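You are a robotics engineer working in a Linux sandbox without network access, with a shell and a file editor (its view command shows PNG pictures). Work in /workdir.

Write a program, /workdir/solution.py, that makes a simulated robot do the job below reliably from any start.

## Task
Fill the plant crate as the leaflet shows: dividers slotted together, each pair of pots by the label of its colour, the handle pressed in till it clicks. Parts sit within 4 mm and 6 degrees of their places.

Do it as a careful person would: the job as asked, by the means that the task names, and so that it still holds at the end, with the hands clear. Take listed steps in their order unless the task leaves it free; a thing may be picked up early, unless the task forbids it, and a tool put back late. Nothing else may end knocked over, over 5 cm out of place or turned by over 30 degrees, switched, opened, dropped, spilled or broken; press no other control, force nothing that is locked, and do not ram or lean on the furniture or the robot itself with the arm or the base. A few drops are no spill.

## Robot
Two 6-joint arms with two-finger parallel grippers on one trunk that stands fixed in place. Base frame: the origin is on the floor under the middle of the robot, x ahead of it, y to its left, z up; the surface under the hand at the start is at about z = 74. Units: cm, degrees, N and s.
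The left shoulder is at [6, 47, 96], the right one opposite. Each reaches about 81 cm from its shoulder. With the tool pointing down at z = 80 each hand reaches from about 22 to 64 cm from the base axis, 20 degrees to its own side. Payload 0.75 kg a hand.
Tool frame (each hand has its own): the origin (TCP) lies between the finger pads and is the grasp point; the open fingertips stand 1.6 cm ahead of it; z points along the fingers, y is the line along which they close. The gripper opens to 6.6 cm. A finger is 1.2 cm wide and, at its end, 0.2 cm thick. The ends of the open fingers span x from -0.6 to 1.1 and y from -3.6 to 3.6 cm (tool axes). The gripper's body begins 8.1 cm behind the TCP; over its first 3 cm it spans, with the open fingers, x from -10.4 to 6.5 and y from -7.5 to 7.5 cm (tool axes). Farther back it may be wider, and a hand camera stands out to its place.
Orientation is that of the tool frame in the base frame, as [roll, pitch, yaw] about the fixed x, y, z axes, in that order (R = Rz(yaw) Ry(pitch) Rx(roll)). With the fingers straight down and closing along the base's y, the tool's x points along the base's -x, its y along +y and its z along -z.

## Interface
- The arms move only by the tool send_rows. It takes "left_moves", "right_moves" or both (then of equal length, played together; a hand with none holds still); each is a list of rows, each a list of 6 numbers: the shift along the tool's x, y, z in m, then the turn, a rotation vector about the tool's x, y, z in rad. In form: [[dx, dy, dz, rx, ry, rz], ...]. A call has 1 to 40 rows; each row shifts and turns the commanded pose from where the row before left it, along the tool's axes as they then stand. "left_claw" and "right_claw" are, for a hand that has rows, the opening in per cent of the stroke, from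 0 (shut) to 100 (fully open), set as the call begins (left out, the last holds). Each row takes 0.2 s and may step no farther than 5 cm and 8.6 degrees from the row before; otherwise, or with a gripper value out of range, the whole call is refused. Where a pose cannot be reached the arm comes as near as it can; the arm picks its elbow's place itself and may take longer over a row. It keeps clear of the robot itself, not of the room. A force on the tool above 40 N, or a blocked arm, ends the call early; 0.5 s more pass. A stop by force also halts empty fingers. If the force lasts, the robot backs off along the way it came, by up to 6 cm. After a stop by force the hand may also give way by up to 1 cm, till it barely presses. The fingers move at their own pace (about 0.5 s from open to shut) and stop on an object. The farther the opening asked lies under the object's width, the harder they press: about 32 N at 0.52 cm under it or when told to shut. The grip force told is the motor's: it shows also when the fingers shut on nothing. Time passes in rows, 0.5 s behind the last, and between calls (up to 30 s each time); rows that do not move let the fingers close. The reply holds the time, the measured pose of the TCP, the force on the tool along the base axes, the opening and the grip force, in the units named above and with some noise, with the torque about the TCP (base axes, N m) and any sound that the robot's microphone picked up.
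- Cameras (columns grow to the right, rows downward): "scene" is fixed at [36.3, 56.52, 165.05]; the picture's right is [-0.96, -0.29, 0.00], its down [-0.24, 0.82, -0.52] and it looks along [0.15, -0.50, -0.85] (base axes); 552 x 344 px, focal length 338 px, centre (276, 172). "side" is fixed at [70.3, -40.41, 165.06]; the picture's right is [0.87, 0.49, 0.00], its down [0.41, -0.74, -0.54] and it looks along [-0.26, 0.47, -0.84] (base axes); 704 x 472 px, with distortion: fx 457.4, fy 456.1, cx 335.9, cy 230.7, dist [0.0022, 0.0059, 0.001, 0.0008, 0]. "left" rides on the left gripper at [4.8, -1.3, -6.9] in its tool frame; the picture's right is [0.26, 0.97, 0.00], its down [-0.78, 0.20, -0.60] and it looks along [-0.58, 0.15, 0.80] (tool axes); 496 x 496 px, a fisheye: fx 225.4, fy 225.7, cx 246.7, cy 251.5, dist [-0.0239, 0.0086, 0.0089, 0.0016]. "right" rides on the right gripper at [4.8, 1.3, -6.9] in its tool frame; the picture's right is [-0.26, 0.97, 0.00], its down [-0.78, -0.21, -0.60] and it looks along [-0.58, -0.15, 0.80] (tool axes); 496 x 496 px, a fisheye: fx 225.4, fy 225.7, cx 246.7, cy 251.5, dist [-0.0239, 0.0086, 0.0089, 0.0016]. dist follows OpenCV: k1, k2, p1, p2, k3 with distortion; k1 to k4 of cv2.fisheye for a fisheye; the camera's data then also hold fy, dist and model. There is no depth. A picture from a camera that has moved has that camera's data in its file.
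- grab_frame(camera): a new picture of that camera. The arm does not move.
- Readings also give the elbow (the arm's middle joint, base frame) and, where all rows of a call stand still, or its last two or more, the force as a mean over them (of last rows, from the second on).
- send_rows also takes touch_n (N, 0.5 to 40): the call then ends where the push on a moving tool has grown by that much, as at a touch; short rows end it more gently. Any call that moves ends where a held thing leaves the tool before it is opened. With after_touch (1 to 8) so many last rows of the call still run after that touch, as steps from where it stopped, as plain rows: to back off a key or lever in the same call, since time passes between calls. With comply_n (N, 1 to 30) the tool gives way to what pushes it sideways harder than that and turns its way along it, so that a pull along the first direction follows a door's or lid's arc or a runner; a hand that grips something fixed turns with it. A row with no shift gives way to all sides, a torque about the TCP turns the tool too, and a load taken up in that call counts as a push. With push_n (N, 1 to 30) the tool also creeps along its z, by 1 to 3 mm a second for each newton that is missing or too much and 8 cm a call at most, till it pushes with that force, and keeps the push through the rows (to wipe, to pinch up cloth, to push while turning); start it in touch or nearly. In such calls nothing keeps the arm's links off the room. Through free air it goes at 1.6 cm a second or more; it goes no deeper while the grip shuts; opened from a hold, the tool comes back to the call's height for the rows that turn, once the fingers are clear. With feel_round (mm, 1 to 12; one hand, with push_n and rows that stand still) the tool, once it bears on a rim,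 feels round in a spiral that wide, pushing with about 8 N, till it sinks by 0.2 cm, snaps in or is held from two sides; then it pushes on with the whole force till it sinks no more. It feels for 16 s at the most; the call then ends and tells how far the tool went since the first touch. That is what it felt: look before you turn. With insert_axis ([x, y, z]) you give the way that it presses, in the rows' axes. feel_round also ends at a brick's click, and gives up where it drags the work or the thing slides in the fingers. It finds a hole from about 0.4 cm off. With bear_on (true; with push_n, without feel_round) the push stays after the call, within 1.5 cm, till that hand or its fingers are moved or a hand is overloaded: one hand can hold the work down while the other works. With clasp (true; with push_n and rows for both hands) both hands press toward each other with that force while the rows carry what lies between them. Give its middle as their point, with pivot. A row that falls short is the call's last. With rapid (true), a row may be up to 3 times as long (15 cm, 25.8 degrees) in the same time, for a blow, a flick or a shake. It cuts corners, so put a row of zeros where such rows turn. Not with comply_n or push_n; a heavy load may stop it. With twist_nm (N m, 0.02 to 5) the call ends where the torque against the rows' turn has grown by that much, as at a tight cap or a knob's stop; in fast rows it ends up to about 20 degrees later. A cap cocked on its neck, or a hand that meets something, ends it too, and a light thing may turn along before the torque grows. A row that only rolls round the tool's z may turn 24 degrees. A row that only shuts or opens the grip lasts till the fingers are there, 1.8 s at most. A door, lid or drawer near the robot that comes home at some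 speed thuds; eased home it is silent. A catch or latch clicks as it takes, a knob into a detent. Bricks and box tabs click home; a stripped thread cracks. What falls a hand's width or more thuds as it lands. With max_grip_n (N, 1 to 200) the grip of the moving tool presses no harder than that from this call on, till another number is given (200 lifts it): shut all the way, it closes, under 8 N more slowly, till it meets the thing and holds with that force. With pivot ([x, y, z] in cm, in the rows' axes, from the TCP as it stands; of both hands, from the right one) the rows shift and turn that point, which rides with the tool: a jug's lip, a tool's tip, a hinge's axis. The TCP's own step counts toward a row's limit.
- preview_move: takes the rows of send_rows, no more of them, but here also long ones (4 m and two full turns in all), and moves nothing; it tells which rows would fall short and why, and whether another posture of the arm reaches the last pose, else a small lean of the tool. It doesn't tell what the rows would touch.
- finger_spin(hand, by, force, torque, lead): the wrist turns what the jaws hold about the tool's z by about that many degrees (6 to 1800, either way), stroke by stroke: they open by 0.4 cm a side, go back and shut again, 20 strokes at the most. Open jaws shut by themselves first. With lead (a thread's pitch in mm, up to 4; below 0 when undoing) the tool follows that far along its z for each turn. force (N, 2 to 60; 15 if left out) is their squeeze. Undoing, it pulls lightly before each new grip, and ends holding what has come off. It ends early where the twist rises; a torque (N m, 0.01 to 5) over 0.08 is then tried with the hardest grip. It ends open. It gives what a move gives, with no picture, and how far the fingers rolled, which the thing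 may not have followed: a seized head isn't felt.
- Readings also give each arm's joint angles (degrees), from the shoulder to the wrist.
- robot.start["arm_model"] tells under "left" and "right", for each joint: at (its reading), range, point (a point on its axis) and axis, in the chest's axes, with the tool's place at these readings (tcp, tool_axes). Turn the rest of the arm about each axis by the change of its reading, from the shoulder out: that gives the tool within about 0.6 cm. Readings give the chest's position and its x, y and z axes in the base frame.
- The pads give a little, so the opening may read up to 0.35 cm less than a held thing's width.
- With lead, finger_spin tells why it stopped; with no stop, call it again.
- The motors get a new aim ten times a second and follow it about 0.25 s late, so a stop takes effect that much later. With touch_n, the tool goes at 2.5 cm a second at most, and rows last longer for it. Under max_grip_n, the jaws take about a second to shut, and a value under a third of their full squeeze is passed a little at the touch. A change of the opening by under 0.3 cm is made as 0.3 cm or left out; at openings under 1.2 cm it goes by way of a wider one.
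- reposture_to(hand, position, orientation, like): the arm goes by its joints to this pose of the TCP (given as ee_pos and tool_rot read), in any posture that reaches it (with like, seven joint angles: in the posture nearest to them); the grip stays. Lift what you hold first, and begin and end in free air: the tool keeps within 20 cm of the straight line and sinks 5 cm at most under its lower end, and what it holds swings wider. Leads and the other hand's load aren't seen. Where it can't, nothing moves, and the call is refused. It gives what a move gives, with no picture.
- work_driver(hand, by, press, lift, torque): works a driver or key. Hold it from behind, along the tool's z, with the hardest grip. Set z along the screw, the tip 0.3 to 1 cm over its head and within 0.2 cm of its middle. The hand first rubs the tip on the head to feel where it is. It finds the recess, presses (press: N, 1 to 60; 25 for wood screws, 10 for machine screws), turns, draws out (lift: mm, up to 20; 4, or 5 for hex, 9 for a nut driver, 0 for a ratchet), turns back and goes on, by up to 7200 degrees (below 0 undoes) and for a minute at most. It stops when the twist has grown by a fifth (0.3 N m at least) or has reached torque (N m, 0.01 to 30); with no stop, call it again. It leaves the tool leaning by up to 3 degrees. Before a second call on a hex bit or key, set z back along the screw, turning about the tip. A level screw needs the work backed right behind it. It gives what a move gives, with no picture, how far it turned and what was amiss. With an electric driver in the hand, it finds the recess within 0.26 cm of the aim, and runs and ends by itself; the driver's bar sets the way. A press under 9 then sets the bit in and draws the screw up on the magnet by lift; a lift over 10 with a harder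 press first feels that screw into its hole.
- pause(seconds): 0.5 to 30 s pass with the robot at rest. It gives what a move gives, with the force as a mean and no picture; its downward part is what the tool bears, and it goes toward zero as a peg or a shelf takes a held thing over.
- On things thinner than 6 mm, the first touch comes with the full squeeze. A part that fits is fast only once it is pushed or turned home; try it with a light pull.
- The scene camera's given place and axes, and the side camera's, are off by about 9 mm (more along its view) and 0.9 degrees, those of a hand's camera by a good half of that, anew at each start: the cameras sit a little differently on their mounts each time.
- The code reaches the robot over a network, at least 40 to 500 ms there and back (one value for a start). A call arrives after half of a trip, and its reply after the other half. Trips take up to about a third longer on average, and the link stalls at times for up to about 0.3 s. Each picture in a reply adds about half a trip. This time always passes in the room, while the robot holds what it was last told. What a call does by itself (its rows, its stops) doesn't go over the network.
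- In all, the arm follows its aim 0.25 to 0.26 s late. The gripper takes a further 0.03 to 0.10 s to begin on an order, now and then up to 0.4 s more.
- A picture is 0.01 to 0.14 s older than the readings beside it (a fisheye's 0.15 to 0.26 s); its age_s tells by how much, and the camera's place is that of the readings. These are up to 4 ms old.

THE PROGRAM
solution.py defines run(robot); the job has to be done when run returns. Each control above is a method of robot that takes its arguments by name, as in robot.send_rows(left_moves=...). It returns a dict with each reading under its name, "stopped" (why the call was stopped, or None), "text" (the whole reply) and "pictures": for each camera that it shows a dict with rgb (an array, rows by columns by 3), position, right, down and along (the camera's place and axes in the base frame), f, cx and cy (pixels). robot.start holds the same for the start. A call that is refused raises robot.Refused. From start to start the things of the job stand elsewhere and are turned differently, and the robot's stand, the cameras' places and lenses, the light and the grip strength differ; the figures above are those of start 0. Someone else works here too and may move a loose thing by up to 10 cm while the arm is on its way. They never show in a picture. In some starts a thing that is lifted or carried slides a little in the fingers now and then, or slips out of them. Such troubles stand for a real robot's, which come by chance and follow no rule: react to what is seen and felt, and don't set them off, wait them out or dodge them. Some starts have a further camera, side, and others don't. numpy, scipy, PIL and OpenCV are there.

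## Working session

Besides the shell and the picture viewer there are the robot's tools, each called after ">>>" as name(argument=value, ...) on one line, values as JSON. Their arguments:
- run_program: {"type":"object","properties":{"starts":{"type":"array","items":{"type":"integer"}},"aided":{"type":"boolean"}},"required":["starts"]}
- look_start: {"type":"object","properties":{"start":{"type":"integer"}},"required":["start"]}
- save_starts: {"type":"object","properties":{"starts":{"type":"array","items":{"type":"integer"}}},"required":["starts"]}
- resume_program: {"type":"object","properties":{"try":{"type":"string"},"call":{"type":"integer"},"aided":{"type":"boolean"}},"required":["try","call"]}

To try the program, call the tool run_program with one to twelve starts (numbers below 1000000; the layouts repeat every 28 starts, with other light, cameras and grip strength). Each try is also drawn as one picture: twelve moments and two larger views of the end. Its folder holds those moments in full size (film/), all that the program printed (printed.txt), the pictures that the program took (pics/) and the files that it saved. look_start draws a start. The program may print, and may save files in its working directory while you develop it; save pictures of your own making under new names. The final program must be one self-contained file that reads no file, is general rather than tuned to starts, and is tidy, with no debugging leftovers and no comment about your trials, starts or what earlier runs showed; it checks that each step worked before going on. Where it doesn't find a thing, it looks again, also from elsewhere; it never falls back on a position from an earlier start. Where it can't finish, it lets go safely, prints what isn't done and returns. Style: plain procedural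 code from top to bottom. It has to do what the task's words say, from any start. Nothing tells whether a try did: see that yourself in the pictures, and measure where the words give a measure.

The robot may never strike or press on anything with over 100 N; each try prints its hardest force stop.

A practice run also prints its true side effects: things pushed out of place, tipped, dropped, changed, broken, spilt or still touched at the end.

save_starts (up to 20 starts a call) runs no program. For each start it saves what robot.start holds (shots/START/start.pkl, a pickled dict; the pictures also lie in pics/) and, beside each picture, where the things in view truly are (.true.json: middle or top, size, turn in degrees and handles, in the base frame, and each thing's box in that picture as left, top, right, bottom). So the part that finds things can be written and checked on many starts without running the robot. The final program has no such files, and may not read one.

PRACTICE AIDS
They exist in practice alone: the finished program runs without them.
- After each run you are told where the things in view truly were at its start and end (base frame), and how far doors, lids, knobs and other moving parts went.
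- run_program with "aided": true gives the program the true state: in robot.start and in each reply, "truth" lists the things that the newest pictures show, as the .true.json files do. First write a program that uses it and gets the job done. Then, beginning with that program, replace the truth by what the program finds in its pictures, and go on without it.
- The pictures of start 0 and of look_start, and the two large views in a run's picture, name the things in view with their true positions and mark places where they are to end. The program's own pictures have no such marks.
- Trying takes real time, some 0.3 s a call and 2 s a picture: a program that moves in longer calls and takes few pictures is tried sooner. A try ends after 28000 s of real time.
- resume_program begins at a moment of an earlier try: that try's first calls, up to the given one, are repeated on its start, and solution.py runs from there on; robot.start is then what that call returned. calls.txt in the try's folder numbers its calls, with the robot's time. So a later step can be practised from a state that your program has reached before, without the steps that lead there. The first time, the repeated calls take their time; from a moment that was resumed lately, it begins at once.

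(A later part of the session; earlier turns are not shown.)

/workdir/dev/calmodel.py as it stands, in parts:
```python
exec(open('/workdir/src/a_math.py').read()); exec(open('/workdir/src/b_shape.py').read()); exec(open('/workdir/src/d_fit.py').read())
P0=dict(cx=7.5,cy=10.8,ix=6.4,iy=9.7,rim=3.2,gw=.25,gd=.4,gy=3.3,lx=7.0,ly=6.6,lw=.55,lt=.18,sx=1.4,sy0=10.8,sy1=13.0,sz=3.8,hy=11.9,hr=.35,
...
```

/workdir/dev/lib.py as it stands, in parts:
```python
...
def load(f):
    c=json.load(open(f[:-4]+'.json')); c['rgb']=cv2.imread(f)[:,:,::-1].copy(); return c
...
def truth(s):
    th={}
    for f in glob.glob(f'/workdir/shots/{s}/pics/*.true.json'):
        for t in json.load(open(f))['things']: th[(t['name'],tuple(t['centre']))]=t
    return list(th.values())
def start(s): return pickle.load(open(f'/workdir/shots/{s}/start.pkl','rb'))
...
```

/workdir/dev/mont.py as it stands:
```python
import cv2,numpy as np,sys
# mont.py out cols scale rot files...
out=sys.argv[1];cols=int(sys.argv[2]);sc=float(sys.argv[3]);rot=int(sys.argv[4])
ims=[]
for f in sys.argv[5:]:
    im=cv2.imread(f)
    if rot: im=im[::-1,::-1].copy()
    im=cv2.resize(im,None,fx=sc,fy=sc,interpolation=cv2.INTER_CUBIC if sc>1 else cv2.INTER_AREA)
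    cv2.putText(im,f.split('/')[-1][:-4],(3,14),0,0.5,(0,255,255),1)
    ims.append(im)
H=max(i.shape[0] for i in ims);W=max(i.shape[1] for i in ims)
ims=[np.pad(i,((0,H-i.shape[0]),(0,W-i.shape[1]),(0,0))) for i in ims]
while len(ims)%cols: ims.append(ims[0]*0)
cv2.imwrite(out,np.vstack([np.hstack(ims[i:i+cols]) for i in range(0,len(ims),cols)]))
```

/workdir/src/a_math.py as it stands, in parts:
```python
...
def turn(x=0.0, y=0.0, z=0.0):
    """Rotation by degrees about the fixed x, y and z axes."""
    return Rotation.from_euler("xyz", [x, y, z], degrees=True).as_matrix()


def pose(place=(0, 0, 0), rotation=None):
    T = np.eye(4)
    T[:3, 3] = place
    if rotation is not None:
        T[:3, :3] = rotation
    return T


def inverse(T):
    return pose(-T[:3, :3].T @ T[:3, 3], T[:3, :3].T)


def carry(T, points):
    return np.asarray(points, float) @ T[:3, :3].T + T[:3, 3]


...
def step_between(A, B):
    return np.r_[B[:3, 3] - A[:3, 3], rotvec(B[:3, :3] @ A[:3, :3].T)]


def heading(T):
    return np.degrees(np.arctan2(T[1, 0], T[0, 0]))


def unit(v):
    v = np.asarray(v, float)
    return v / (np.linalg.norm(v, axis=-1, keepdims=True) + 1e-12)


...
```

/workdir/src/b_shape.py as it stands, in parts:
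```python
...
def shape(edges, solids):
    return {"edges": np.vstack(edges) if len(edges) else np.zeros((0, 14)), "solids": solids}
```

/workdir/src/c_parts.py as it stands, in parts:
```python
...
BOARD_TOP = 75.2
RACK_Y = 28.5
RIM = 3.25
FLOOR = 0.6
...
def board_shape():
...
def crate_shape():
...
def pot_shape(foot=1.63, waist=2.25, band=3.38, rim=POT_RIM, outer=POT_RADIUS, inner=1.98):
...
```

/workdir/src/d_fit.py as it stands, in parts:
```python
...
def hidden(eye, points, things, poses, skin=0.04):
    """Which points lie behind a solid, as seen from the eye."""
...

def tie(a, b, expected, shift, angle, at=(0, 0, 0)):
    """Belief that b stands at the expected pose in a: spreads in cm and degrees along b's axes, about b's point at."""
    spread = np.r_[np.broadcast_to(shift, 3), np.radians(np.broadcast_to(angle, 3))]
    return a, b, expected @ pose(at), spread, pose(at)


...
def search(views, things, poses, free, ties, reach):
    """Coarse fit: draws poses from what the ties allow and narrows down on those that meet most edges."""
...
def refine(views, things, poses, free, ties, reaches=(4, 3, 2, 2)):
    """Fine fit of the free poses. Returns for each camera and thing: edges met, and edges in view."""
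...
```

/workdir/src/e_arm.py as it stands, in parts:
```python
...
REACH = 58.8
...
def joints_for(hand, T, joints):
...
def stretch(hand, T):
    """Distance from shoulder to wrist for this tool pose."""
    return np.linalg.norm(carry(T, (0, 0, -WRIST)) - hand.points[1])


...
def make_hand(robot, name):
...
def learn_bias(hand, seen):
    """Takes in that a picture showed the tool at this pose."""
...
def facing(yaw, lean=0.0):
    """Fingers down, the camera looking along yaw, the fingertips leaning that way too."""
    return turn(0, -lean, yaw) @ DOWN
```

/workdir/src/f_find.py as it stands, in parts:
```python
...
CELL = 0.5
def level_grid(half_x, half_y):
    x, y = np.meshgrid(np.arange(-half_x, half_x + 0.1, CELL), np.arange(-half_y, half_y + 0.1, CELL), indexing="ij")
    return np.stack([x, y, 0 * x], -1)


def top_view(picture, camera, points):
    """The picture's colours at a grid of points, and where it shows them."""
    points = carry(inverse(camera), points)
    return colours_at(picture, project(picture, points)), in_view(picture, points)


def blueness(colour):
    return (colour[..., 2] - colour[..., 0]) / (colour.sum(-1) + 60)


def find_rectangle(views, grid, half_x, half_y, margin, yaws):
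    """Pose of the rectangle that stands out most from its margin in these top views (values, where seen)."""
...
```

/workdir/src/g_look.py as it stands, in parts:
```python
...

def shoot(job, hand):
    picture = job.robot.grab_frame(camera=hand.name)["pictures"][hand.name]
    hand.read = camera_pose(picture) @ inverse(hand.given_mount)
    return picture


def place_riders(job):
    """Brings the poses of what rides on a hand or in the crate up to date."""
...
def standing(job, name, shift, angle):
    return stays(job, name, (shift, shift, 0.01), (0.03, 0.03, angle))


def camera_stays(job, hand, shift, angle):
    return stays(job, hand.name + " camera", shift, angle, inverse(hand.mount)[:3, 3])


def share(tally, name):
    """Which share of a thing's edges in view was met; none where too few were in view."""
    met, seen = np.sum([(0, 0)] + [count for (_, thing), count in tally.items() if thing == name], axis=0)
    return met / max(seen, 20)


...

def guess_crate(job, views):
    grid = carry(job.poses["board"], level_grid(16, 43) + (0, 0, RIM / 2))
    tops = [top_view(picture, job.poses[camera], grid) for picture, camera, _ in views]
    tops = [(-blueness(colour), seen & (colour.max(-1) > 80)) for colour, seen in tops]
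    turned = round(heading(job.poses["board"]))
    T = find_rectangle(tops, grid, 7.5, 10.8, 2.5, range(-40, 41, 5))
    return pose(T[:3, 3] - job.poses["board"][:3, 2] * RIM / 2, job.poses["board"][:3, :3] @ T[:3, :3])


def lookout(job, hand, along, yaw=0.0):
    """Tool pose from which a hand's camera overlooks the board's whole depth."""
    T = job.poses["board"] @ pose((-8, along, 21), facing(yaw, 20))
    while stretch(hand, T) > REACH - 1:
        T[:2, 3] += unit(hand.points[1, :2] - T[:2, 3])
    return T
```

>>> run_program(starts=[14,26,4,7,22,19], aided=true)

```text
start 14: the program ran to its end; ended at 31 s after 22 calls; force stops 0; side effects: none; picture: runs/012_start14/film.png
truly, at the start (base frame, cm): short divider middle [44.5, 28.3, 76.8], turned -90.0 degrees; short divider middle [48.5, 28.3, 76.8], turned -90.0 degrees; long divider middle [52.5, 28.3, 76.8], turned -90.0 degrees; potted purple pup middle [50.7, -25.0, 78.3], turned -54.0 degrees; potted purple pup middle [34.6, -27.2, 78.3], turned 32.0 degrees; purple label middle [36.5, 20.8, 79.8], turned -90.0 degrees; potted green pup middle [36.0, -17.0, 78.3], turned 112.0 degrees; potted green pup middle [59.0, -30.8, 78.3], turned -20.0 degrees; green label middle [36.5, 35.8, 79.8], turned -90.0 degrees; potted yellow pup middle [41.6, -46.4, 76.2], turned 4.0 degrees; potted yellow pup middle [58.2, -39.2, 78.3], turned 51.0 degrees; yellow label middle [36.5, 28.3, 79.8], turned -90.0 degrees; crate handle middle [60.3, 28.3, 82.4], turned -90.0 degrees; blue potting board middle [47.5, -0.2, 76.1], turned -90.0 degrees; plant crate middle [52.0, -0.2, 77.1], turned -90.0 degrees
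truly, at the end (base frame, cm): short divider middle [44.5, 28.3, 76.8], turned -90.0 degrees; short divider middle [48.5, 28.3, 76.8], turned -90.0 degrees; long divider middle [52.5, 28.3, 76.8], turned -90.0 degrees; potted purple pup middle [50.7, -25.0, 78.3], turned -54.0 degrees; potted purple pup middle [34.6, -27.2, 78.3], turned 32.0 degrees; purple label middle [36.5, 20.8, 79.8], turned -90.0 degrees; potted green pup middle [36.0, -17.0, 78.3], turned 112.0 degrees; potted green pup middle [59.0, -30.8, 78.3], turned -20.0 degrees; green label middle [36.5, 35.8, 79.8], turned -90.0 degrees; potted yellow pup middle [41.6, -46.4, 76.2], turned 4.0 degrees; potted yellow pup middle [58.2, -39.2, 78.3], turned 51.0 degrees; yellow label middle [36.5, 28.3, 79.8], turned -90.0 degrees; crate handle middle [60.3, 28.3, 82.4], turned -90.0 degrees; blue potting board middle [47.5, -0.2, 76.1], turned -90.0 degrees; plant crate middle [52.0, -0.2, 77.1], turned -90.0 degrees
left friction [0.2  0.95 0.3  0.25 0.15 0.3 ]
cal 0.96 [ 0.68  0.32 -0.4  -0.35  0.35 -0.08]
right friction [0.15 1.15 0.6  0.2  0.3  0.25]
cal 0.97 [ 0.29 -0.31 -0.04  0.32 -0.16 -0.55]
miss [ 0.02  0.06 -0.1  -0.68 -0.1   0.36]
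miss [-0.1  -0.11  0.26  1.03 -0.2   0.08]
miss [ 0.12  0.07  0.3  -0.35 -0.22 -0.03]

start 26: the program ran to its end; ended at 32 s after 22 calls; force stops 0; side effects: none; picture: runs/012_start26/film.png
truly, at the start (base frame, cm): short divider middle [44.5, 33.3, 76.8], turned -90.0 degrees; short divider middle [48.5, 33.3, 76.8], turned -90.0 degrees; long divider middle [52.5, 33.3, 76.8], turned -90.0 degrees; potted purple pup middle [54.7, -23.3, 78.3], turned -176.0 degrees; potted purple pup middle [45.7, -41.1, 76.2], turned 178.0 degrees; purple label middle [36.5, 25.8, 79.8], turned -90.0 degrees; potted green pup middle [37.0, 1.3, 78.3], turned 110.0 degrees; potted green pup middle [53.7, -32.2, 78.3], turned -94.0 degrees; green label middle [36.5, 40.8, 79.8], turned -90.0 degrees; potted yellow pup middle [34.6, -32.2, 78.3], turned -71.0 degrees; potted yellow pup middle [34.5, -19.3, 78.3], turned -12.0 degrees; yellow label middle [36.5, 33.3, 79.8], turned -90.0 degrees; crate handle middle [60.3, 33.3, 82.4], turned -90.0 degrees; blue potting board middle [47.5, 4.8, 76.1], turned -90.0 degrees; plant crate middle [52.0, 4.8, 77.1], turned -90.0 degrees
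truly, at the end (base frame, cm): short divider middle [44.5, 33.3, 76.8], turned -90.0 degrees; short divider middle [48.5, 33.3, 76.8], turned -90.0 degrees; long divider middle [52.5, 33.3, 76.8], turned -90.0 degrees; potted purple pup middle [54.7, -23.3, 78.3], turned -176.0 degrees; potted purple pup middle [45.7, -41.1, 76.2], turned 178.0 degrees; purple label middle [36.5, 25.8, 79.8], turned -90.0 degrees; potted green pup middle [37.0, 1.3, 78.3], turned 110.0 degrees; potted green pup middle [53.7, -32.2, 78.3], turned -94.0 degrees; green label middle [36.5, 40.8, 79.8], turned -90.0 degrees; potted yellow pup middle [34.6, -32.2, 78.3], turned -71.0 degrees; potted yellow pup middle [34.5, -19.3, 78.3], turned -12.0 degrees; yellow label middle [36.5, 33.3, 79.8], turned -90.0 degrees; crate handle middle [60.3, 33.3, 82.4], turned -90.0 degrees; blue potting board middle [47.5, 4.8, 76.1], turned -90.0 degrees; plant crate middle [52.0, 4.8, 77.1], turned -90.0 degrees
left friction [0.15 0.85 0.2  0.4  0.15 0.1 ]
cal 0.91 [-0.13 -0.23  0.23 -0.29 -0.16 -0.05]
right friction [0.1  1.5  0.85 0.3  0.3  0.1 ]
cal 0.97 [ 0.89  0.29 -0.52 -0.08 -0.36 -0.01]
miss [ 0.32 -0.11 -0.46 -0.63  0.25 -0.07]
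miss [-0.4   0.17  0.72  1.03 -0.5   0.38]
miss [ 0.03 -0.04  0.36 -0.76 -0.23 -0.14]

start 4: the program ran to its end; ended at 31 s after 22 calls; force stops 0; side effects: none; picture: runs/012_start4/film.png
truly, at the start (base frame, cm): short divider middle [49.5, 23.3, 76.8], turned -90.0 degrees; short divider middle [53.5, 23.3, 76.8], turned -90.0 degrees; long divider middle [57.5, 23.3, 76.8], turned -90.0 degrees; potted purple pup middle [66.6, -37.1, 78.3], turned 29.0 degrees; potted purple pup middle [52.2, -47.4, 78.3], turned 117.0 degrees; purple label middle [41.5, 15.8, 79.8], turned -90.0 degrees; potted green pup middle [45.2, -31.4, 78.3], turned 143.0 degrees; potted green pup middle [57.4, -39.9, 78.3], turned -84.0 degrees; green label middle [41.5, 30.8, 79.8], turned -90.0 degrees; potted yellow pup middle [43.0, -16.2, 78.3], turned -81.0 degrees; potted yellow pup middle [45.0, -44.7, 78.3], turned -83.0 degrees; yellow label middle [41.5, 23.3, 79.8], turned -90.0 degrees; crate handle middle [65.3, 23.3, 82.4], turned -90.0 degrees; blue potting board middle [52.5, -5.2, 76.1], turned -90.0 degrees; plant crate middle [57.0, -5.2, 77.1], turned -90.0 degrees
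truly, at the end (base frame, cm): short divider middle [49.5, 23.3, 76.8], turned -90.0 degrees; short divider middle [53.5, 23.3, 76.8], turned -90.0 degrees; long divider middle [57.5, 23.3, 76.8], turned -90.0 degrees; potted purple pup middle [66.6, -37.1, 78.3], turned 29.0 degrees; potted purple pup middle [52.2, -47.4, 78.3], turned 117.0 degrees; purple label middle [41.5, 15.8, 79.8], turned -90.0 degrees; potted green pup middle [45.2, -31.4, 78.3], turned 143.0 degrees; potted green pup middle [57.4, -39.9, 78.3], turned -84.0 degrees; green label middle [41.5, 30.8, 79.8], turned -90.0 degrees; potted yellow pup middle [43.0, -16.2, 78.3], turned -81.0 degrees; potted yellow pup middle [45.0, -44.7, 78.3], turned -83.0 degrees; yellow label middle [41.5, 23.3, 79.8], turned -90.0 degrees; crate handle middle [65.3, 23.3, 82.4], turned -90.0 degrees; blue potting board middle [52.5, -5.2, 76.1], turned -90.0 degrees; plant crate middle [57.0, -5.2, 77.1], turned -90.0 degrees
left friction [0.15 1.1  0.5  0.2  0.35 0.25]
cal 0.92 [-1.36  0.76  1.88 -0.73 -0.12  0.39]
right friction [0.1 1.  0.5 0.2 0.2 0.1]
cal 0.98 [-0.   -0.11  0.19  0.17  0.04  0.1 ]
miss [-0.13 -0.15 -0.11 -0.55  0.07  0.33]
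miss [ 0.15  0.24  0.18  1.03 -0.3  -0.22]
miss [ 0.   -0.05  0.29 -0.41 -0.15 -0.27]

start 7: the program ran to its end; ended at 31 s after 22 calls; force stops 0; side effects: none; picture: runs/012_start7/film.png
truly, at the start (base frame, cm): short divider middle [39.5, 33.3, 76.8], turned -90.0 degrees; short divider middle [43.5, 33.3, 76.8], turned -90.0 degrees; long divider middle [47.5, 33.3, 76.8], turned -90.0 degrees; potted purple pup middle [51.7, -32.7, 78.3], turned -151.0 degrees; potted purple pup middle [38.2, -27.4, 78.3], turned -177.0 degrees; purple label middle [31.5, 25.8, 79.8], turned -90.0 degrees; potted green pup middle [33.1, 15.1, 78.3], turned -13.0 degrees; potted green pup middle [52.5, -21.7, 78.3], turned -96.0 degrees; green label middle [31.5, 40.8, 79.8], turned -90.0 degrees; potted yellow pup middle [29.7, -23.8, 78.3], turned -144.0 degrees; potted yellow pup middle [42.0, -16.7, 78.3], turned 25.0 degrees; yellow label middle [31.5, 33.3, 79.8], turned -90.0 degrees; crate handle middle [55.3, 33.3, 82.4], turned -90.0 degrees; blue potting board middle [42.5, 4.8, 76.1], turned -90.0 degrees; plant crate middle [47.0, 4.8, 77.1], turned -90.0 degrees
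truly, at the end (base frame, cm): short divider middle [39.5, 33.3, 76.8], turned -90.0 degrees; short divider middle [43.5, 33.3, 76.8], turned -90.0 degrees; long divider middle [47.5, 33.3, 76.8], turned -90.0 degrees; potted purple pup middle [51.7, -32.7, 78.3], turned -151.0 degrees; potted purple pup middle [38.2, -27.4, 78.3], turned -177.0 degrees; purple label middle [31.5, 25.8, 79.8], turned -90.0 degrees; potted green pup middle [33.1, 15.1, 78.3], turned -13.0 degrees; potted green pup middle [52.5, -21.7, 78.3], turned -96.0 degrees; green label middle [31.5, 40.8, 79.8], turned -90.0 degrees; potted yellow pup middle [29.7, -23.8, 78.3], turned -144.0 degrees; potted yellow pup middle [42.0, -16.7, 78.3], turned 25.0 degrees; yellow label middle [31.5, 33.3, 79.8], turned -90.0 degrees; crate handle middle [55.3, 33.3, 82.4], turned -90.0 degrees; blue potting board middle [42.5, 4.8, 76.1], turned -90.0 degrees; plant crate middle [47.0, 4.8, 77.1], turned -90.0 degrees
left friction [0.15 0.9  0.4  0.35 0.1  0.2 ]
cal 0.95 [-0.65 -0.04  0.29 -0.03 -0.31 -0.43]
right friction [0.15 0.9  0.5  0.3  0.45 0.1 ]
cal 0.98 [-0.18 -0.41 -0.08  0.03 -0.06  0.5 ]
miss [ 0.13 -0.15 -0.05 -0.34  0.06 -0.1 ]
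miss [-0.13  0.27  0.01  1.12 -0.3   0.01]
miss [ 0.2  -0.1   0.16 -0.55 -0.29 -0.07]

start 22: the program ran to its end; ended at 29 s after 22 calls; force stops 0; side effects: none; picture: runs/012_start22/film.png
truly, at the start (base frame, cm): short divider middle [49.5, 33.3, 76.8], turned -90.0 degrees; short divider middle [53.5, 33.3, 76.8], turned -90.0 degrees; long divider middle [57.5, 33.3, 76.8], turned -90.0 degrees; potted purple pup middle [65.3, -20.6, 78.3], turned -167.0 degrees; potted purple pup middle [61.3, -35.6, 78.3], turned -92.0 degrees; purple label middle [41.5, 25.8, 79.8], turned -90.0 degrees; potted green pup middle [50.4, -14.7, 78.3], turned 134.0 degrees; potted green pup middle [64.9, -28.5, 78.3], turned 49.0 degrees; green label middle [41.5, 40.8, 79.8], turned -90.0 degrees; potted yellow pup middle [42.8, -30.9, 78.3], turned -170.0 degrees; potted yellow pup middle [38.2, -22.7, 78.3], turned -28.0 degrees; yellow label middle [41.5, 33.3, 79.8], turned -90.0 degrees; crate handle middle [65.3, 33.3, 82.4], turned -90.0 degrees; blue potting board middle [52.5, 4.8, 76.1], turned -90.0 degrees; plant crate middle [57.0, 4.8, 77.1], turned -90.0 degrees
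truly, at the end (base frame, cm): short divider middle [49.5, 33.3, 76.8], turned -90.0 degrees; short divider middle [53.5, 33.3, 76.8], turned -90.0 degrees; long divider middle [57.5, 33.3, 76.8], turned -90.0 degrees; potted purple pup middle [65.3, -20.6, 78.3], turned -167.0 degrees; potted purple pup middle [61.3, -35.6, 78.3], turned -92.0 degrees; purple label middle [41.5, 25.8, 79.8], turned -90.0 degrees; potted green pup middle [50.4, -14.7, 78.3], turned 134.0 degrees; potted green pup middle [64.9, -28.5, 78.3], turned 49.0 degrees; green label middle [41.5, 40.8, 79.8], turned -90.0 degrees; potted yellow pup middle [42.8, -30.9, 78.3], turned -170.0 degrees; potted yellow pup middle [38.2, -22.7, 78.3], turned -28.0 degrees; yellow label middle [41.5, 33.3, 79.8], turned -90.0 degrees; crate handle middle [65.3, 33.3, 82.4], turned -90.0 degrees; blue potting board middle [52.5, 4.8, 76.1], turned -90.0 degrees; plant crate middle [57.0, 4.8, 77.1], turned -90.0 degrees
left friction [0.15 1.15 0.75 0.35 0.35 0.1 ]
cal 0.94 [-0.03 -0.02  0.26  0.22  0.34 -0.65]
right friction [0.15 1.25 0.7  0.35 0.5  0.25]
cal 0.98 [ 0.8   0.3  -0.45 -0.23 -0.2   0.21]
miss [-0.05 -0.3  -0.14 -0.51  0.42  0.2 ]
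miss [-0.01  0.34  0.45  1.3  -0.5  -0.02]
miss [-0.31 -0.11  0.09 -0.61  0.05 -0.37]

start 19: the program ran to its end; ended at 28 s after 22 calls; force stops 0; side effects: none; picture: runs/012_start19/film.png
truly, at the start (base frame, cm): short divider middle [39.5, 23.3, 76.8], turned -90.0 degrees; short divider middle [43.5, 23.3, 76.8], turned -90.0 degrees; long divider middle [47.5, 23.3, 76.8], turned -90.0 degrees; potted purple pup middle [52.9, -35.4, 78.3], turned -95.0 degrees; potted purple pup middle [29.0, -39.4, 78.3], turned -154.0 degrees; purple label middle [31.5, 15.8, 79.8], turned -90.0 degrees; potted green pup middle [30.7, -26.8, 78.3], turned 116.0 degrees; potted green pup middle [53.1, -41.8, 78.3], turned -2.0 degrees; green label middle [31.5, 30.8, 79.8], turned -90.0 degrees; potted yellow pup middle [38.3, -41.3, 78.3], turned 4.0 degrees; potted yellow pup middle [47.2, -46.6, 78.3], turned 91.0 degrees; yellow label middle [31.5, 23.3, 79.8], turned -90.0 degrees; crate handle middle [55.3, 23.3, 82.4], turned -90.0 degrees; blue potting board middle [42.5, -5.2, 76.1], turned -90.0 degrees; plant crate middle [47.0, -5.2, 77.1], turned -90.0 degrees
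truly, at the end (base frame, cm): short divider middle [39.5, 23.3, 76.8], turned -90.0 degrees; short divider middle [43.5, 23.3, 76.8], turned -90.0 degrees; long divider middle [47.5, 23.3, 76.8], turned -90.0 degrees; potted purple pup middle [52.9, -35.4, 78.3], turned -95.0 degrees; potted purple pup middle [29.0, -39.4, 78.3], turned -154.0 degrees; purple label middle [31.5, 15.8, 79.8], turned -90.0 degrees; potted green pup middle [30.7, -26.8, 78.3], turned 116.0 degrees; potted green pup middle [53.1, -41.8, 78.3], turned -2.0 degrees; green label middle [31.5, 30.8, 79.8], turned -90.0 degrees; potted yellow pup middle [38.3, -41.3, 78.3], turned 4.0 degrees; potted yellow pup middle [47.2, -46.6, 78.3], turned 91.0 degrees; yellow label middle [31.5, 23.3, 79.8], turned -90.0 degrees; crate handle middle [55.3, 23.3, 82.4], turned -90.0 degrees; blue potting board middle [42.5, -5.2, 76.1], turned -90.0 degrees; plant crate middle [47.0, -5.2, 77.1], turned -90.0 degrees
left friction [0.25 1.05 0.55 0.2  0.4  0.25]
cal 0.93 [-0.24 -0.06 -0.03  0.22  0.04 -0.27]
right friction [0.1  0.95 0.7  0.3  0.65 0.1 ]
cal 0.98 [-0.12  0.23  0.54  0.19 -0.2  -0.03]
miss [ 0.2  -0.09 -0.14 -0.85  0.04  0.03]
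miss [-0.23  0.16  0.3   1.49 -0.5   0.05]
miss [ 0.01  0.21  0.08 -0.35 -0.22  0.16]
```

```bash
cd /workdir/dev; ls ../runs/012_start14/pics | grep png | tr '\n' ' '; f=""; for s in 14 4 22; do f="$f $(ls ../runs/012_start$s/pics/*.png | grep -v 000_ | sed -n '2p;4p;5p;6p')"; done; python mont.py m1.png 4 0.7 1 $f
```

```text
000_left.png 000_right.png 000_scene.png 000_side.png 007_left.png 010_left.png 017_right.png 019_right.png 022_right.png 024_right.png 027_left.png 
```

View /workdir/dev/m1.png

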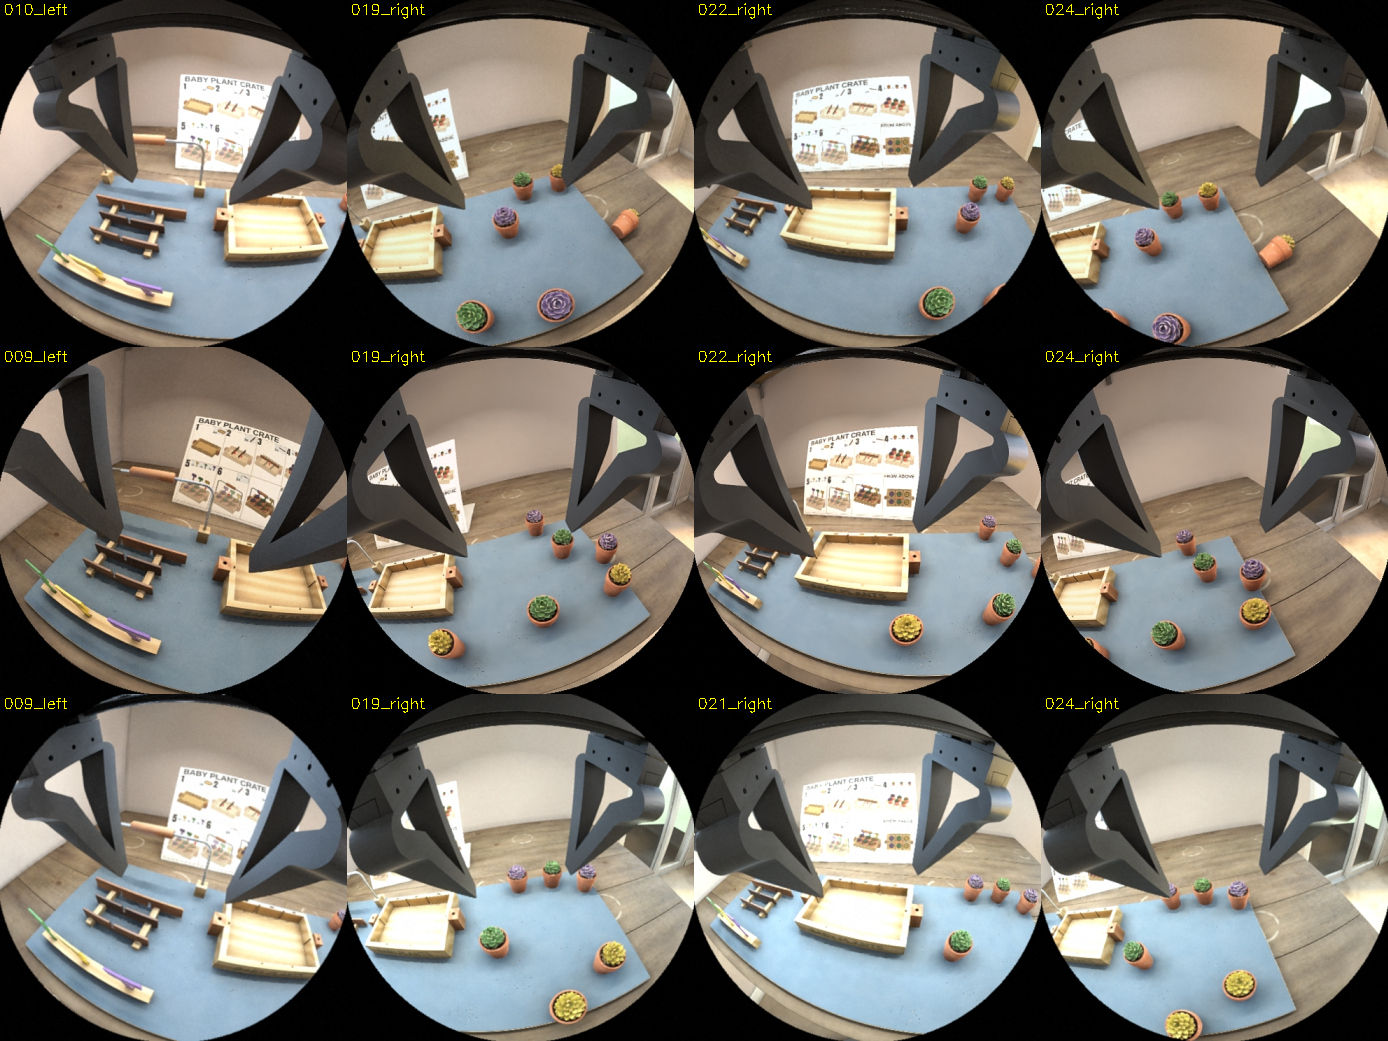

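```bash
cd /workdir; python - <<'EOF'
s=open('src/g_look.py').read()
s=s[:s.index('def guess_crate')]
s+='''def lookout(job, hand, along, yaw=0.0):
    """Tool pose from which a hand's camera overlooks the board's whole depth."""
    T = job.poses["board"] @ pose((-8, along, 21), facing(yaw, 20))
    while stretch(hand, T) > REACH - 1:
        T[:2, 3] += unit(hand.points[1, :2] - T[:2, 3])
    return T


def aimed_at(views, names):
    return [(picture, camera, names) for picture, camera, _ in views]


def find_board(job, hands, pictures):
    """Fixes the board's pose from the first pictures of the hands, whose positions are read better than their turns."""
    things, poses = job.things, job.poses
    place_riders(job)
    views = [(picture, hand.name + " camera", ["board"]) for hand, picture in zip(hands, pictures)]
    poses["base"] = np.eye(4)
    ties = [tie("base", "board", poses["board"], (3, 3, 0.2), (0.2, 0.2, 4))]
    for hand, view in zip(hands, views):
        ties.append(tie("base", view[1], poses[view[1]], 0.4, 2.5, inverse(hand.mount)[:3, 3]))
        for reach, shift, angle in ((60, 2, 3), (25, 0.8, 1.5), (10, 0.3, 0.6)):
            search([view], things, poses, [view[1]], [camera_stays(job, hand, shift, angle)], reach)
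    tally = refine(views, things, poses, ["board"] + [view[1] for view in views], ties, (6, 4, 3, 2, 2))
    for hand in hands:
        learn_bias(hand, poses[hand.name + " camera"] @ inverse(hand.mount))
    return min(met / seen for met, seen in tally.values()) if tally else 0


def find_crate(job, views):
    """Looks for the crate all over the board."""
    board = job.poses["board"]
    grid = level_grid(16, 43) + (0, 0, RIM / 2)
    tops = [top_view(picture, inverse(board) @ job.poses[camera], grid) for picture, camera, _ in views]
    tops = [(-blueness(colour), seen & (colour.max(-1) > 80)) for colour, seen in tops]
    job.poses["crate"] = board @ pose((0, 0, -RIM / 2)) @ find_rectangle(tops, grid, 7.5, 10.8, 2.5, range(-40, 41, 5))
    job.things["crate"] = crate_shape()
    views = aimed_at(views, ["crate"])
    for reach, shift, angle in ((30, 1.5, 5), (10, 0.4, 1.5)):
        search(views, job.things, job.poses, ["crate"], [standing(job, "crate", shift, angle)], reach)
    return share(refine(views, job.things, job.poses, ["crate"], [standing(job, "crate", 1, 3)], (6, 4, 3)), "crate")


def balanced(job, picture, camera, points):
    """Colours at these points, rid of the picture's cast by the board's own blue, and where nothing known hides them."""
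    colour, seen = top_view(picture, job.poses[camera], carry(job.poses["board"], level_grid(16, 43)[::4, ::4]))
    blue = colour[seen & (blueness(colour) > np.median(blueness(colour)[seen]))]
    colour, seen = top_view(picture, job.poses[camera], points)
    seen[seen] = ~hidden(job.poses[camera][:3, 3], points[seen], job.things, job.poses)
    return colour * BOARD_BLUE / np.median(blue, axis=0), seen


def lying(place, yaw):
    """Pose of a pot on its side on a level surface, its middle over this place, its plant toward yaw."""
    return pose(place, turn(z=yaw)) @ pose((0, 0, 2.03), turn(y=79.5)) @ pose((0, 0, -2.2))


def fit_pot(job, views, name, start, reach, shift):
    things, poses = {**job.things, name: pot_shape()}, {**job.poses, name: start}
    views = aimed_at(views, [name])
    level = pose(rotation=start[:3, :3].T @ poses["board"][:3, :3])
    upright = start[2, 2] > 0.9
    for width, spread in ((reach, shift), (6, 0.3)):
        belief = [tie("board", name, inverse(poses["board"]) @ poses[name], (spread, spread, 0.03),
                      (0.1, 0.1, 0.1 if upright else 12 * spread), pose(carry(np.eye(4), (0, 0, 2.2))) @ level)]
        search(views, things, poses, [name], belief, width)
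    return share(refine(views, things, poses, [name], belief, (3, 2)), name), poses[name]


def plant_colour(job, views, T):
    """Mean colour of the plant of a pot at T, as shares of red, green and blue; grey where it can't be seen."""
    points = carry(T, level_grid(1, 1) + (0, 0, 5.3))
    pot = {"pot": shape([], pot_shape()["solids"][:1])}
    total = np.ones(3) * 100
    for picture, camera, _ in views:
        colour, seen = balanced(job, picture, camera, points)
        seen[seen] = ~hidden(job.poses[camera][:3, 3], points[seen], pot, {"pot": T})
        total = total + colour[seen].sum(0)
    return total / total.sum()


def find_pots(job, views, count):
    """Up to so many pots that aren't known yet: their poses and their plants' colours."""
    board = job.poses["board"]
    spots = level_grid(26, 53) + (0, 0, 2.5)
    grid = carry(board, spots)
    clay, sights = 0, 0
    for picture, camera, _ in views:
        colour, seen = balanced(job, picture, camera, grid)
        red, green, blue = np.moveaxis(colour + 10, -1, 0)
        clay = clay + seen * np.clip(((red - green) / (red + green) - 0.13) / 0.06, 0, 1) * (green > blue)
        sights = sights + seen
    clay = cv2.GaussianBlur(clay / np.maximum(sights, 1), (0, 0), 1.8 / CELL)
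    for name, T in job.poses.items():
        if name in job.pots:
            clay[np.linalg.norm((grid - T[:3, 3])[..., :2], axis=-1) < 4] = 0
    clay[(spots[..., 1] > RACK_Y - 14) & (spots[..., 0] > -5)] = 0
    clay[(np.abs(carry(inverse(job.poses["crate"]), grid))[..., :2] < (8.5, 14)).all(-1)] = 0
    found = []
    for _ in range(count + 8):
        at = np.unravel_index(np.argmax(clay), clay.shape)
        if len(found) == count or clay[at] < 0.08:
            break
        place = spots[at] * (1, 1, 0)
        floors = [z for z, possible in ((0, (np.abs(place[:2]) < (18, 45)).all()),
                                        (-BOARD_THICKNESS, (np.abs(place[:2]) > (15, 42)).any())) if possible]
        fits = [fit_pot(job, views, "new", board @ pose(place + (0, 0, z)), 24, 1.3) for z in floors]
        if max(met for met, _ in fits) < 0.55 and clay[at] > 0.25:
            fits += [fit_pot(job, views, "new", board @ lying(place + (0, 0, z), yaw), 20, 1.0)
                     for z in floors for yaw in range(0, 360, 45)]
        met, T = max(fits, key=lambda fit: fit[0])
        middle = carry(T, (0, 0, 2.2))
        trace("  pot?", place[:2], round(clay[at], 2), round(met, 2), carry(inverse(board), middle), round(T[2, 2], 2))
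        clay[np.linalg.norm((grid - grid[at])[..., :2], axis=-1) < 2.5] = 0
        if met > 0.45 and all(np.linalg.norm(carry(other, (0, 0, 2.2)) - middle) > 3.5 for other, _ in found):
            found.append((T, plant_colour(job, views, T)))
            clay[np.linalg.norm((grid - middle)[..., :2], axis=-1) < 4] = 0
    return found


'''
s=s.replace('''def shoot(job''','''def trace(*words):
    print(*words)


def shoot(job''')
open('src/g_look.py','w').write(s)
s=open('src/d_fit.py').read()
s=s.replace('''def tie(a, b, expected, shift, angle, at=(0, 0, 0)):
    """Belief that b stands at the expected pose in a: spreads in cm and degrees along b's axes, about b's point at."""
    spread = np.r_[np.broadcast_to(shift, 3), np.radians(np.broadcast_to(angle, 3))]
    return a, b, expected @ pose(at), spread, pose(at)''','''def tie(a, b, expected, shift, angle, at=(0, 0, 0)):
    """Belief that b stands at the expected pose in a: spreads in cm and degrees, about a point or axes fixed in b."""
    spread = np.r_[np.broadcast_to(shift, 3), np.radians(np.broadcast_to(angle, 3))]
    at = pose(at) if np.ndim(at) == 1 else at
    return a, b, expected @ at, spread, at''')
open('src/d_fit.py','w').write(s)
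s=open('src/c_parts.py').read()
s=s.replace("RACK_Y = 28.5\n","BOARD_THICKNESS = 1.2\nBOARD_BLUE = (120, 145, 175)\nRACK_Y = 28.5\n")
open('src/c_parts.py','w').write(s)
EOF
sed -i 's/pose(carry(np.eye(4), (0, 0, 2.2))) @ level/pose((0, 0, 2.2)) @ level/' src/g_look.py
cat > dev/t_survey.py <<'EOF'
from lib import *
import lib,sys
for s in map(int,sys.argv[1:]):
    B,out=pickle.load(open(f'../runs/012_start{s}/log.pkl','rb')); st=start(s); rb=SimpleNamespace(start=st); tr=truth(s); t0=time.time()
    job=SimpleNamespace(robot=rb,hands=[make_hand(rb,n) for n in('left','right')],seats={},pots={},things={'board':board_shape()},poses={'board':B})
    for h,o in zip(job.hands,out): h.read=o[2]; h.joints=joints_for(h,h.read,h.joints); h.mount=o[3]
    m=find_board(job,job.hands,[o[1] for o in out[:2]]); views=[(o[1],o[0]+' camera',None) for o in out[:2]]
    b=[t for t in tr if 'board' in t['name']][0]['centre']; Bt=pose((b[0],b[1],75.2)); toT=Bt@inverse(job.poses['board'])
    c=find_crate(job,views); ct=[t for t in tr if 'plant crate' in t['name']][0]['centre']
    print(s,'board',round(m,2),step_between(Bt,job.poses['board'])*[1,1,1,57,57,57],'crate',round(c,2),(toT@job.poses['crate'])[:2,3]-ct[:2],round(heading(toT@job.poses['crate']),2),round(time.time()-t0,1))
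    for T,col in find_pots(job,views,6):
        p=carry(toT@T,(0,0,3.05)); t=min((t for t in tr if 'pup' in t['name']),key=lambda t:np.linalg.norm(p-t['centre'])); print('    ',t['name'][7:-4],p-t['centre'],col)
    print(round(time.time()-t0,1))
EOF
cd dev; python t_survey.py 14 26 4 | sed 's/  */ /g'
```

```text
14 board 0.63 [-0.02 -0.34 -0.02 -0.01 -0.01 1.35] crate 0.75 [-0. 0.05] -0.41 0.4
 pot? [ -7. -45.] 0.45 0.66 [ -6.11 -45.5 0.83] 0.18
 pot? [ 10. -30.5] 0.4 0.67 [ 11.51 -30.56 2.2 ] 1.0
 pot? [ 9.5 -38. ] 0.3 0.83 [ 10.86 -39.08 2.2 ] 1.0
 pot? [ 1.5 -24.5] 0.27 0.85 [ 3.08 -24.65 2.2 ] 1.0
 pot? [ -8.5 -42. ] 0.24 0.14 [ -6.55 -42.22 2.2 ] 1.0
 pot? [ -6. -41.5] 0.2 0.34 [ -6.42 -44.5 2.18] 1.0
 pot? [ 7.5 -30. ] 0.19 0.2 [ 7.95 -28.9 2.21] 1.0
 pot? [-10. -44.5] 0.17 0.33 [ -6.45 -44.72 2.2 ] 1.0
 pot? [ 7. -37.5] 0.16 0.16 [ 6.7 -37.47 2.2 ] 1.0
 pot? [ 9. -35.5] 0.15 0.83 [ 10.9 -39.07 2.19] 1.0
 pot? [ 8. -32.5] 0.14 0.69 [ 11.53 -30.59 2.2 ] 1.0
 pot? [ 8.5 -27.5] 0.11 0.66 [ 11.52 -30.54 2.19] 1.0
 pot? [ -1. -25.] 0.11 0.14 [ 0.42 -25.43 2.2 ] 1.0
 pot? [ 11.5 -35. ] 0.1 0.83 [ 10.83 -39.05 2.2 ] 1.0
 yellow [-0.08 -0.13 -0.01] [0.41 0.34 0.25]
 green [ 0.01 0.04 -0.05] [0.31 0.41 0.28]
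 yellow [ 0.16 -0.08 -0.05] [0.42 0.37 0.21]
 purple [-0.12 0.15 -0.05] [0.32 0.29 0.39]
1.3
26 board 0.63 [ 0.67 0.2 -0.01 -0.02 -0.01 0.68] crate 0.71 [-0.09 -0.04] -0.24 0.5
 pot? [ -4. -44.] 0.3 0.67 [ -1.98 -45.17 0.83] 0.18
 pot? [ 5. -36.5] 0.3 0.71 [ 5.98 -37.24 2.19] 1.0
 pot? [ 5.5 -28.5] 0.23 0.74 [ 6.95 -28.26 2.19] 1.0
 pot? [ -4.5 -41.5] 0.18 0.12 [ -2.67 -41.73 2.19] 1.0
 pot? [-13.5 -36. ] 0.16 0.9 [-13.15 -36.98 2.19] 1.0
 pot? [-11. -5.5] 0.16 0.83 [-10.7 -3.69 2.18] 1.0
 pot? [ 3. -34.5] 0.13 0.16 [ 2.46 -35.56 2.19] 1.0
 pot? [ -6. -46.] 0.12 0.09 [ -1.98 -46.75 0.97] 1.0
 pot? [ -6.5 -43.5] 0.11 0.19 [ -4.89 -41.37 2.19] 1.0
 pot? [ -2. -41.] 0.11 0.18 [ -1.95 -44.33 2.17] 1.0
 pot? [ 3. -27.5] 0.1 0.18 [ 3.96 -26.6 2.2 ] 1.0
 pot? [ 2. -38.] 0.09 0.72 [ 6. -37.26 2.19] 1.0
 purple [-0.18 -0.1 -0.02] [0.39 0.31 0.3 ]
 green [-0.22 -0.24 -0.06] [0.31 0.39 0.3 ]
 purple [-0.25 -0.16 -0.06] [0.32 0.29 0.38]
 yellow [-0.25 0.02 -0.06] [0.42 0.38 0.2 ]
 green [-0.2 -0.19 -0.07] [0.3 0.41 0.29]
1.4
4 board 0.64 [ 0.45 -0.17 -0.03 0.03 0. 0.52] crate 0.9 [-0.06 -0.04] -0.32 0.4
 pot? [ 13. -32.] 0.42 0.71 [ 14.01 -32.15 2.21] 1.0
 pot? [ -1.5 -41.5] 0.36 0.64 [ -0.53 -42.38 2.19] 1.0
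 pot? [ 3.5 -34.5] 0.28 0.78 [ 4.69 -34.92 2.19] 1.0
 pot? [ -8.5 -39. ] 0.22 0.85 [ -7.75 -39.62 2.16] 1.0
 pot? [ 10. -32.] 0.19 0.68 [ 14.03 -32.17 2.19] 1.0
 pot? [-10.5 -12. ] 0.19 0.88 [ -9.71 -11.2 2.17] 1.0
 pot? [ -3.5 -39.5] 0.16 0.16 [ -3.58 -40.05 2.21] 1.0
 pot? [ 11. -29.5] 0.15 0.69 [ 14.06 -32.15 2.2 ] 1.0
 pot? [ 1.5 -32.5] 0.11 0.21 [ 1.49 -34.01 2.19] 1.0
 pot? [ 10.5 -34.5] 0.1 0.69 [ 14.03 -32.17 2.2 ] 1.0
 pot? [ -4.5 -43. ] 0.1 0.31 [ -5.25 -43.54 1. ] 1.0
 pot? [ 0.5 -35. ] 0.09 0.65 [ 4.49 -34.81 2.21] 1.0
 pot? [ -8.5 -26. ] 0.09 0.91 [ -7.56 -26.36 2.2 ] 1.0
 purple [-0.09 -0.25 -0.04] [0.33 0.3 0.38]
 purple [-0.23 -0.18 -0.06] [0.32 0.3 0.38]
 green [-0.21 -0.22 -0.06] [0.31 0.41 0.29]
 yellow [-0.25 -0.12 -0.09] [0.42 0.38 0.2 ]
 yellow [-0.21 -0.2 -0.08] [0.41 0.38 0.2 ]
 green [-0.26 -0.16 -0.05] [0.3 0.41 0.29]
0.9
```

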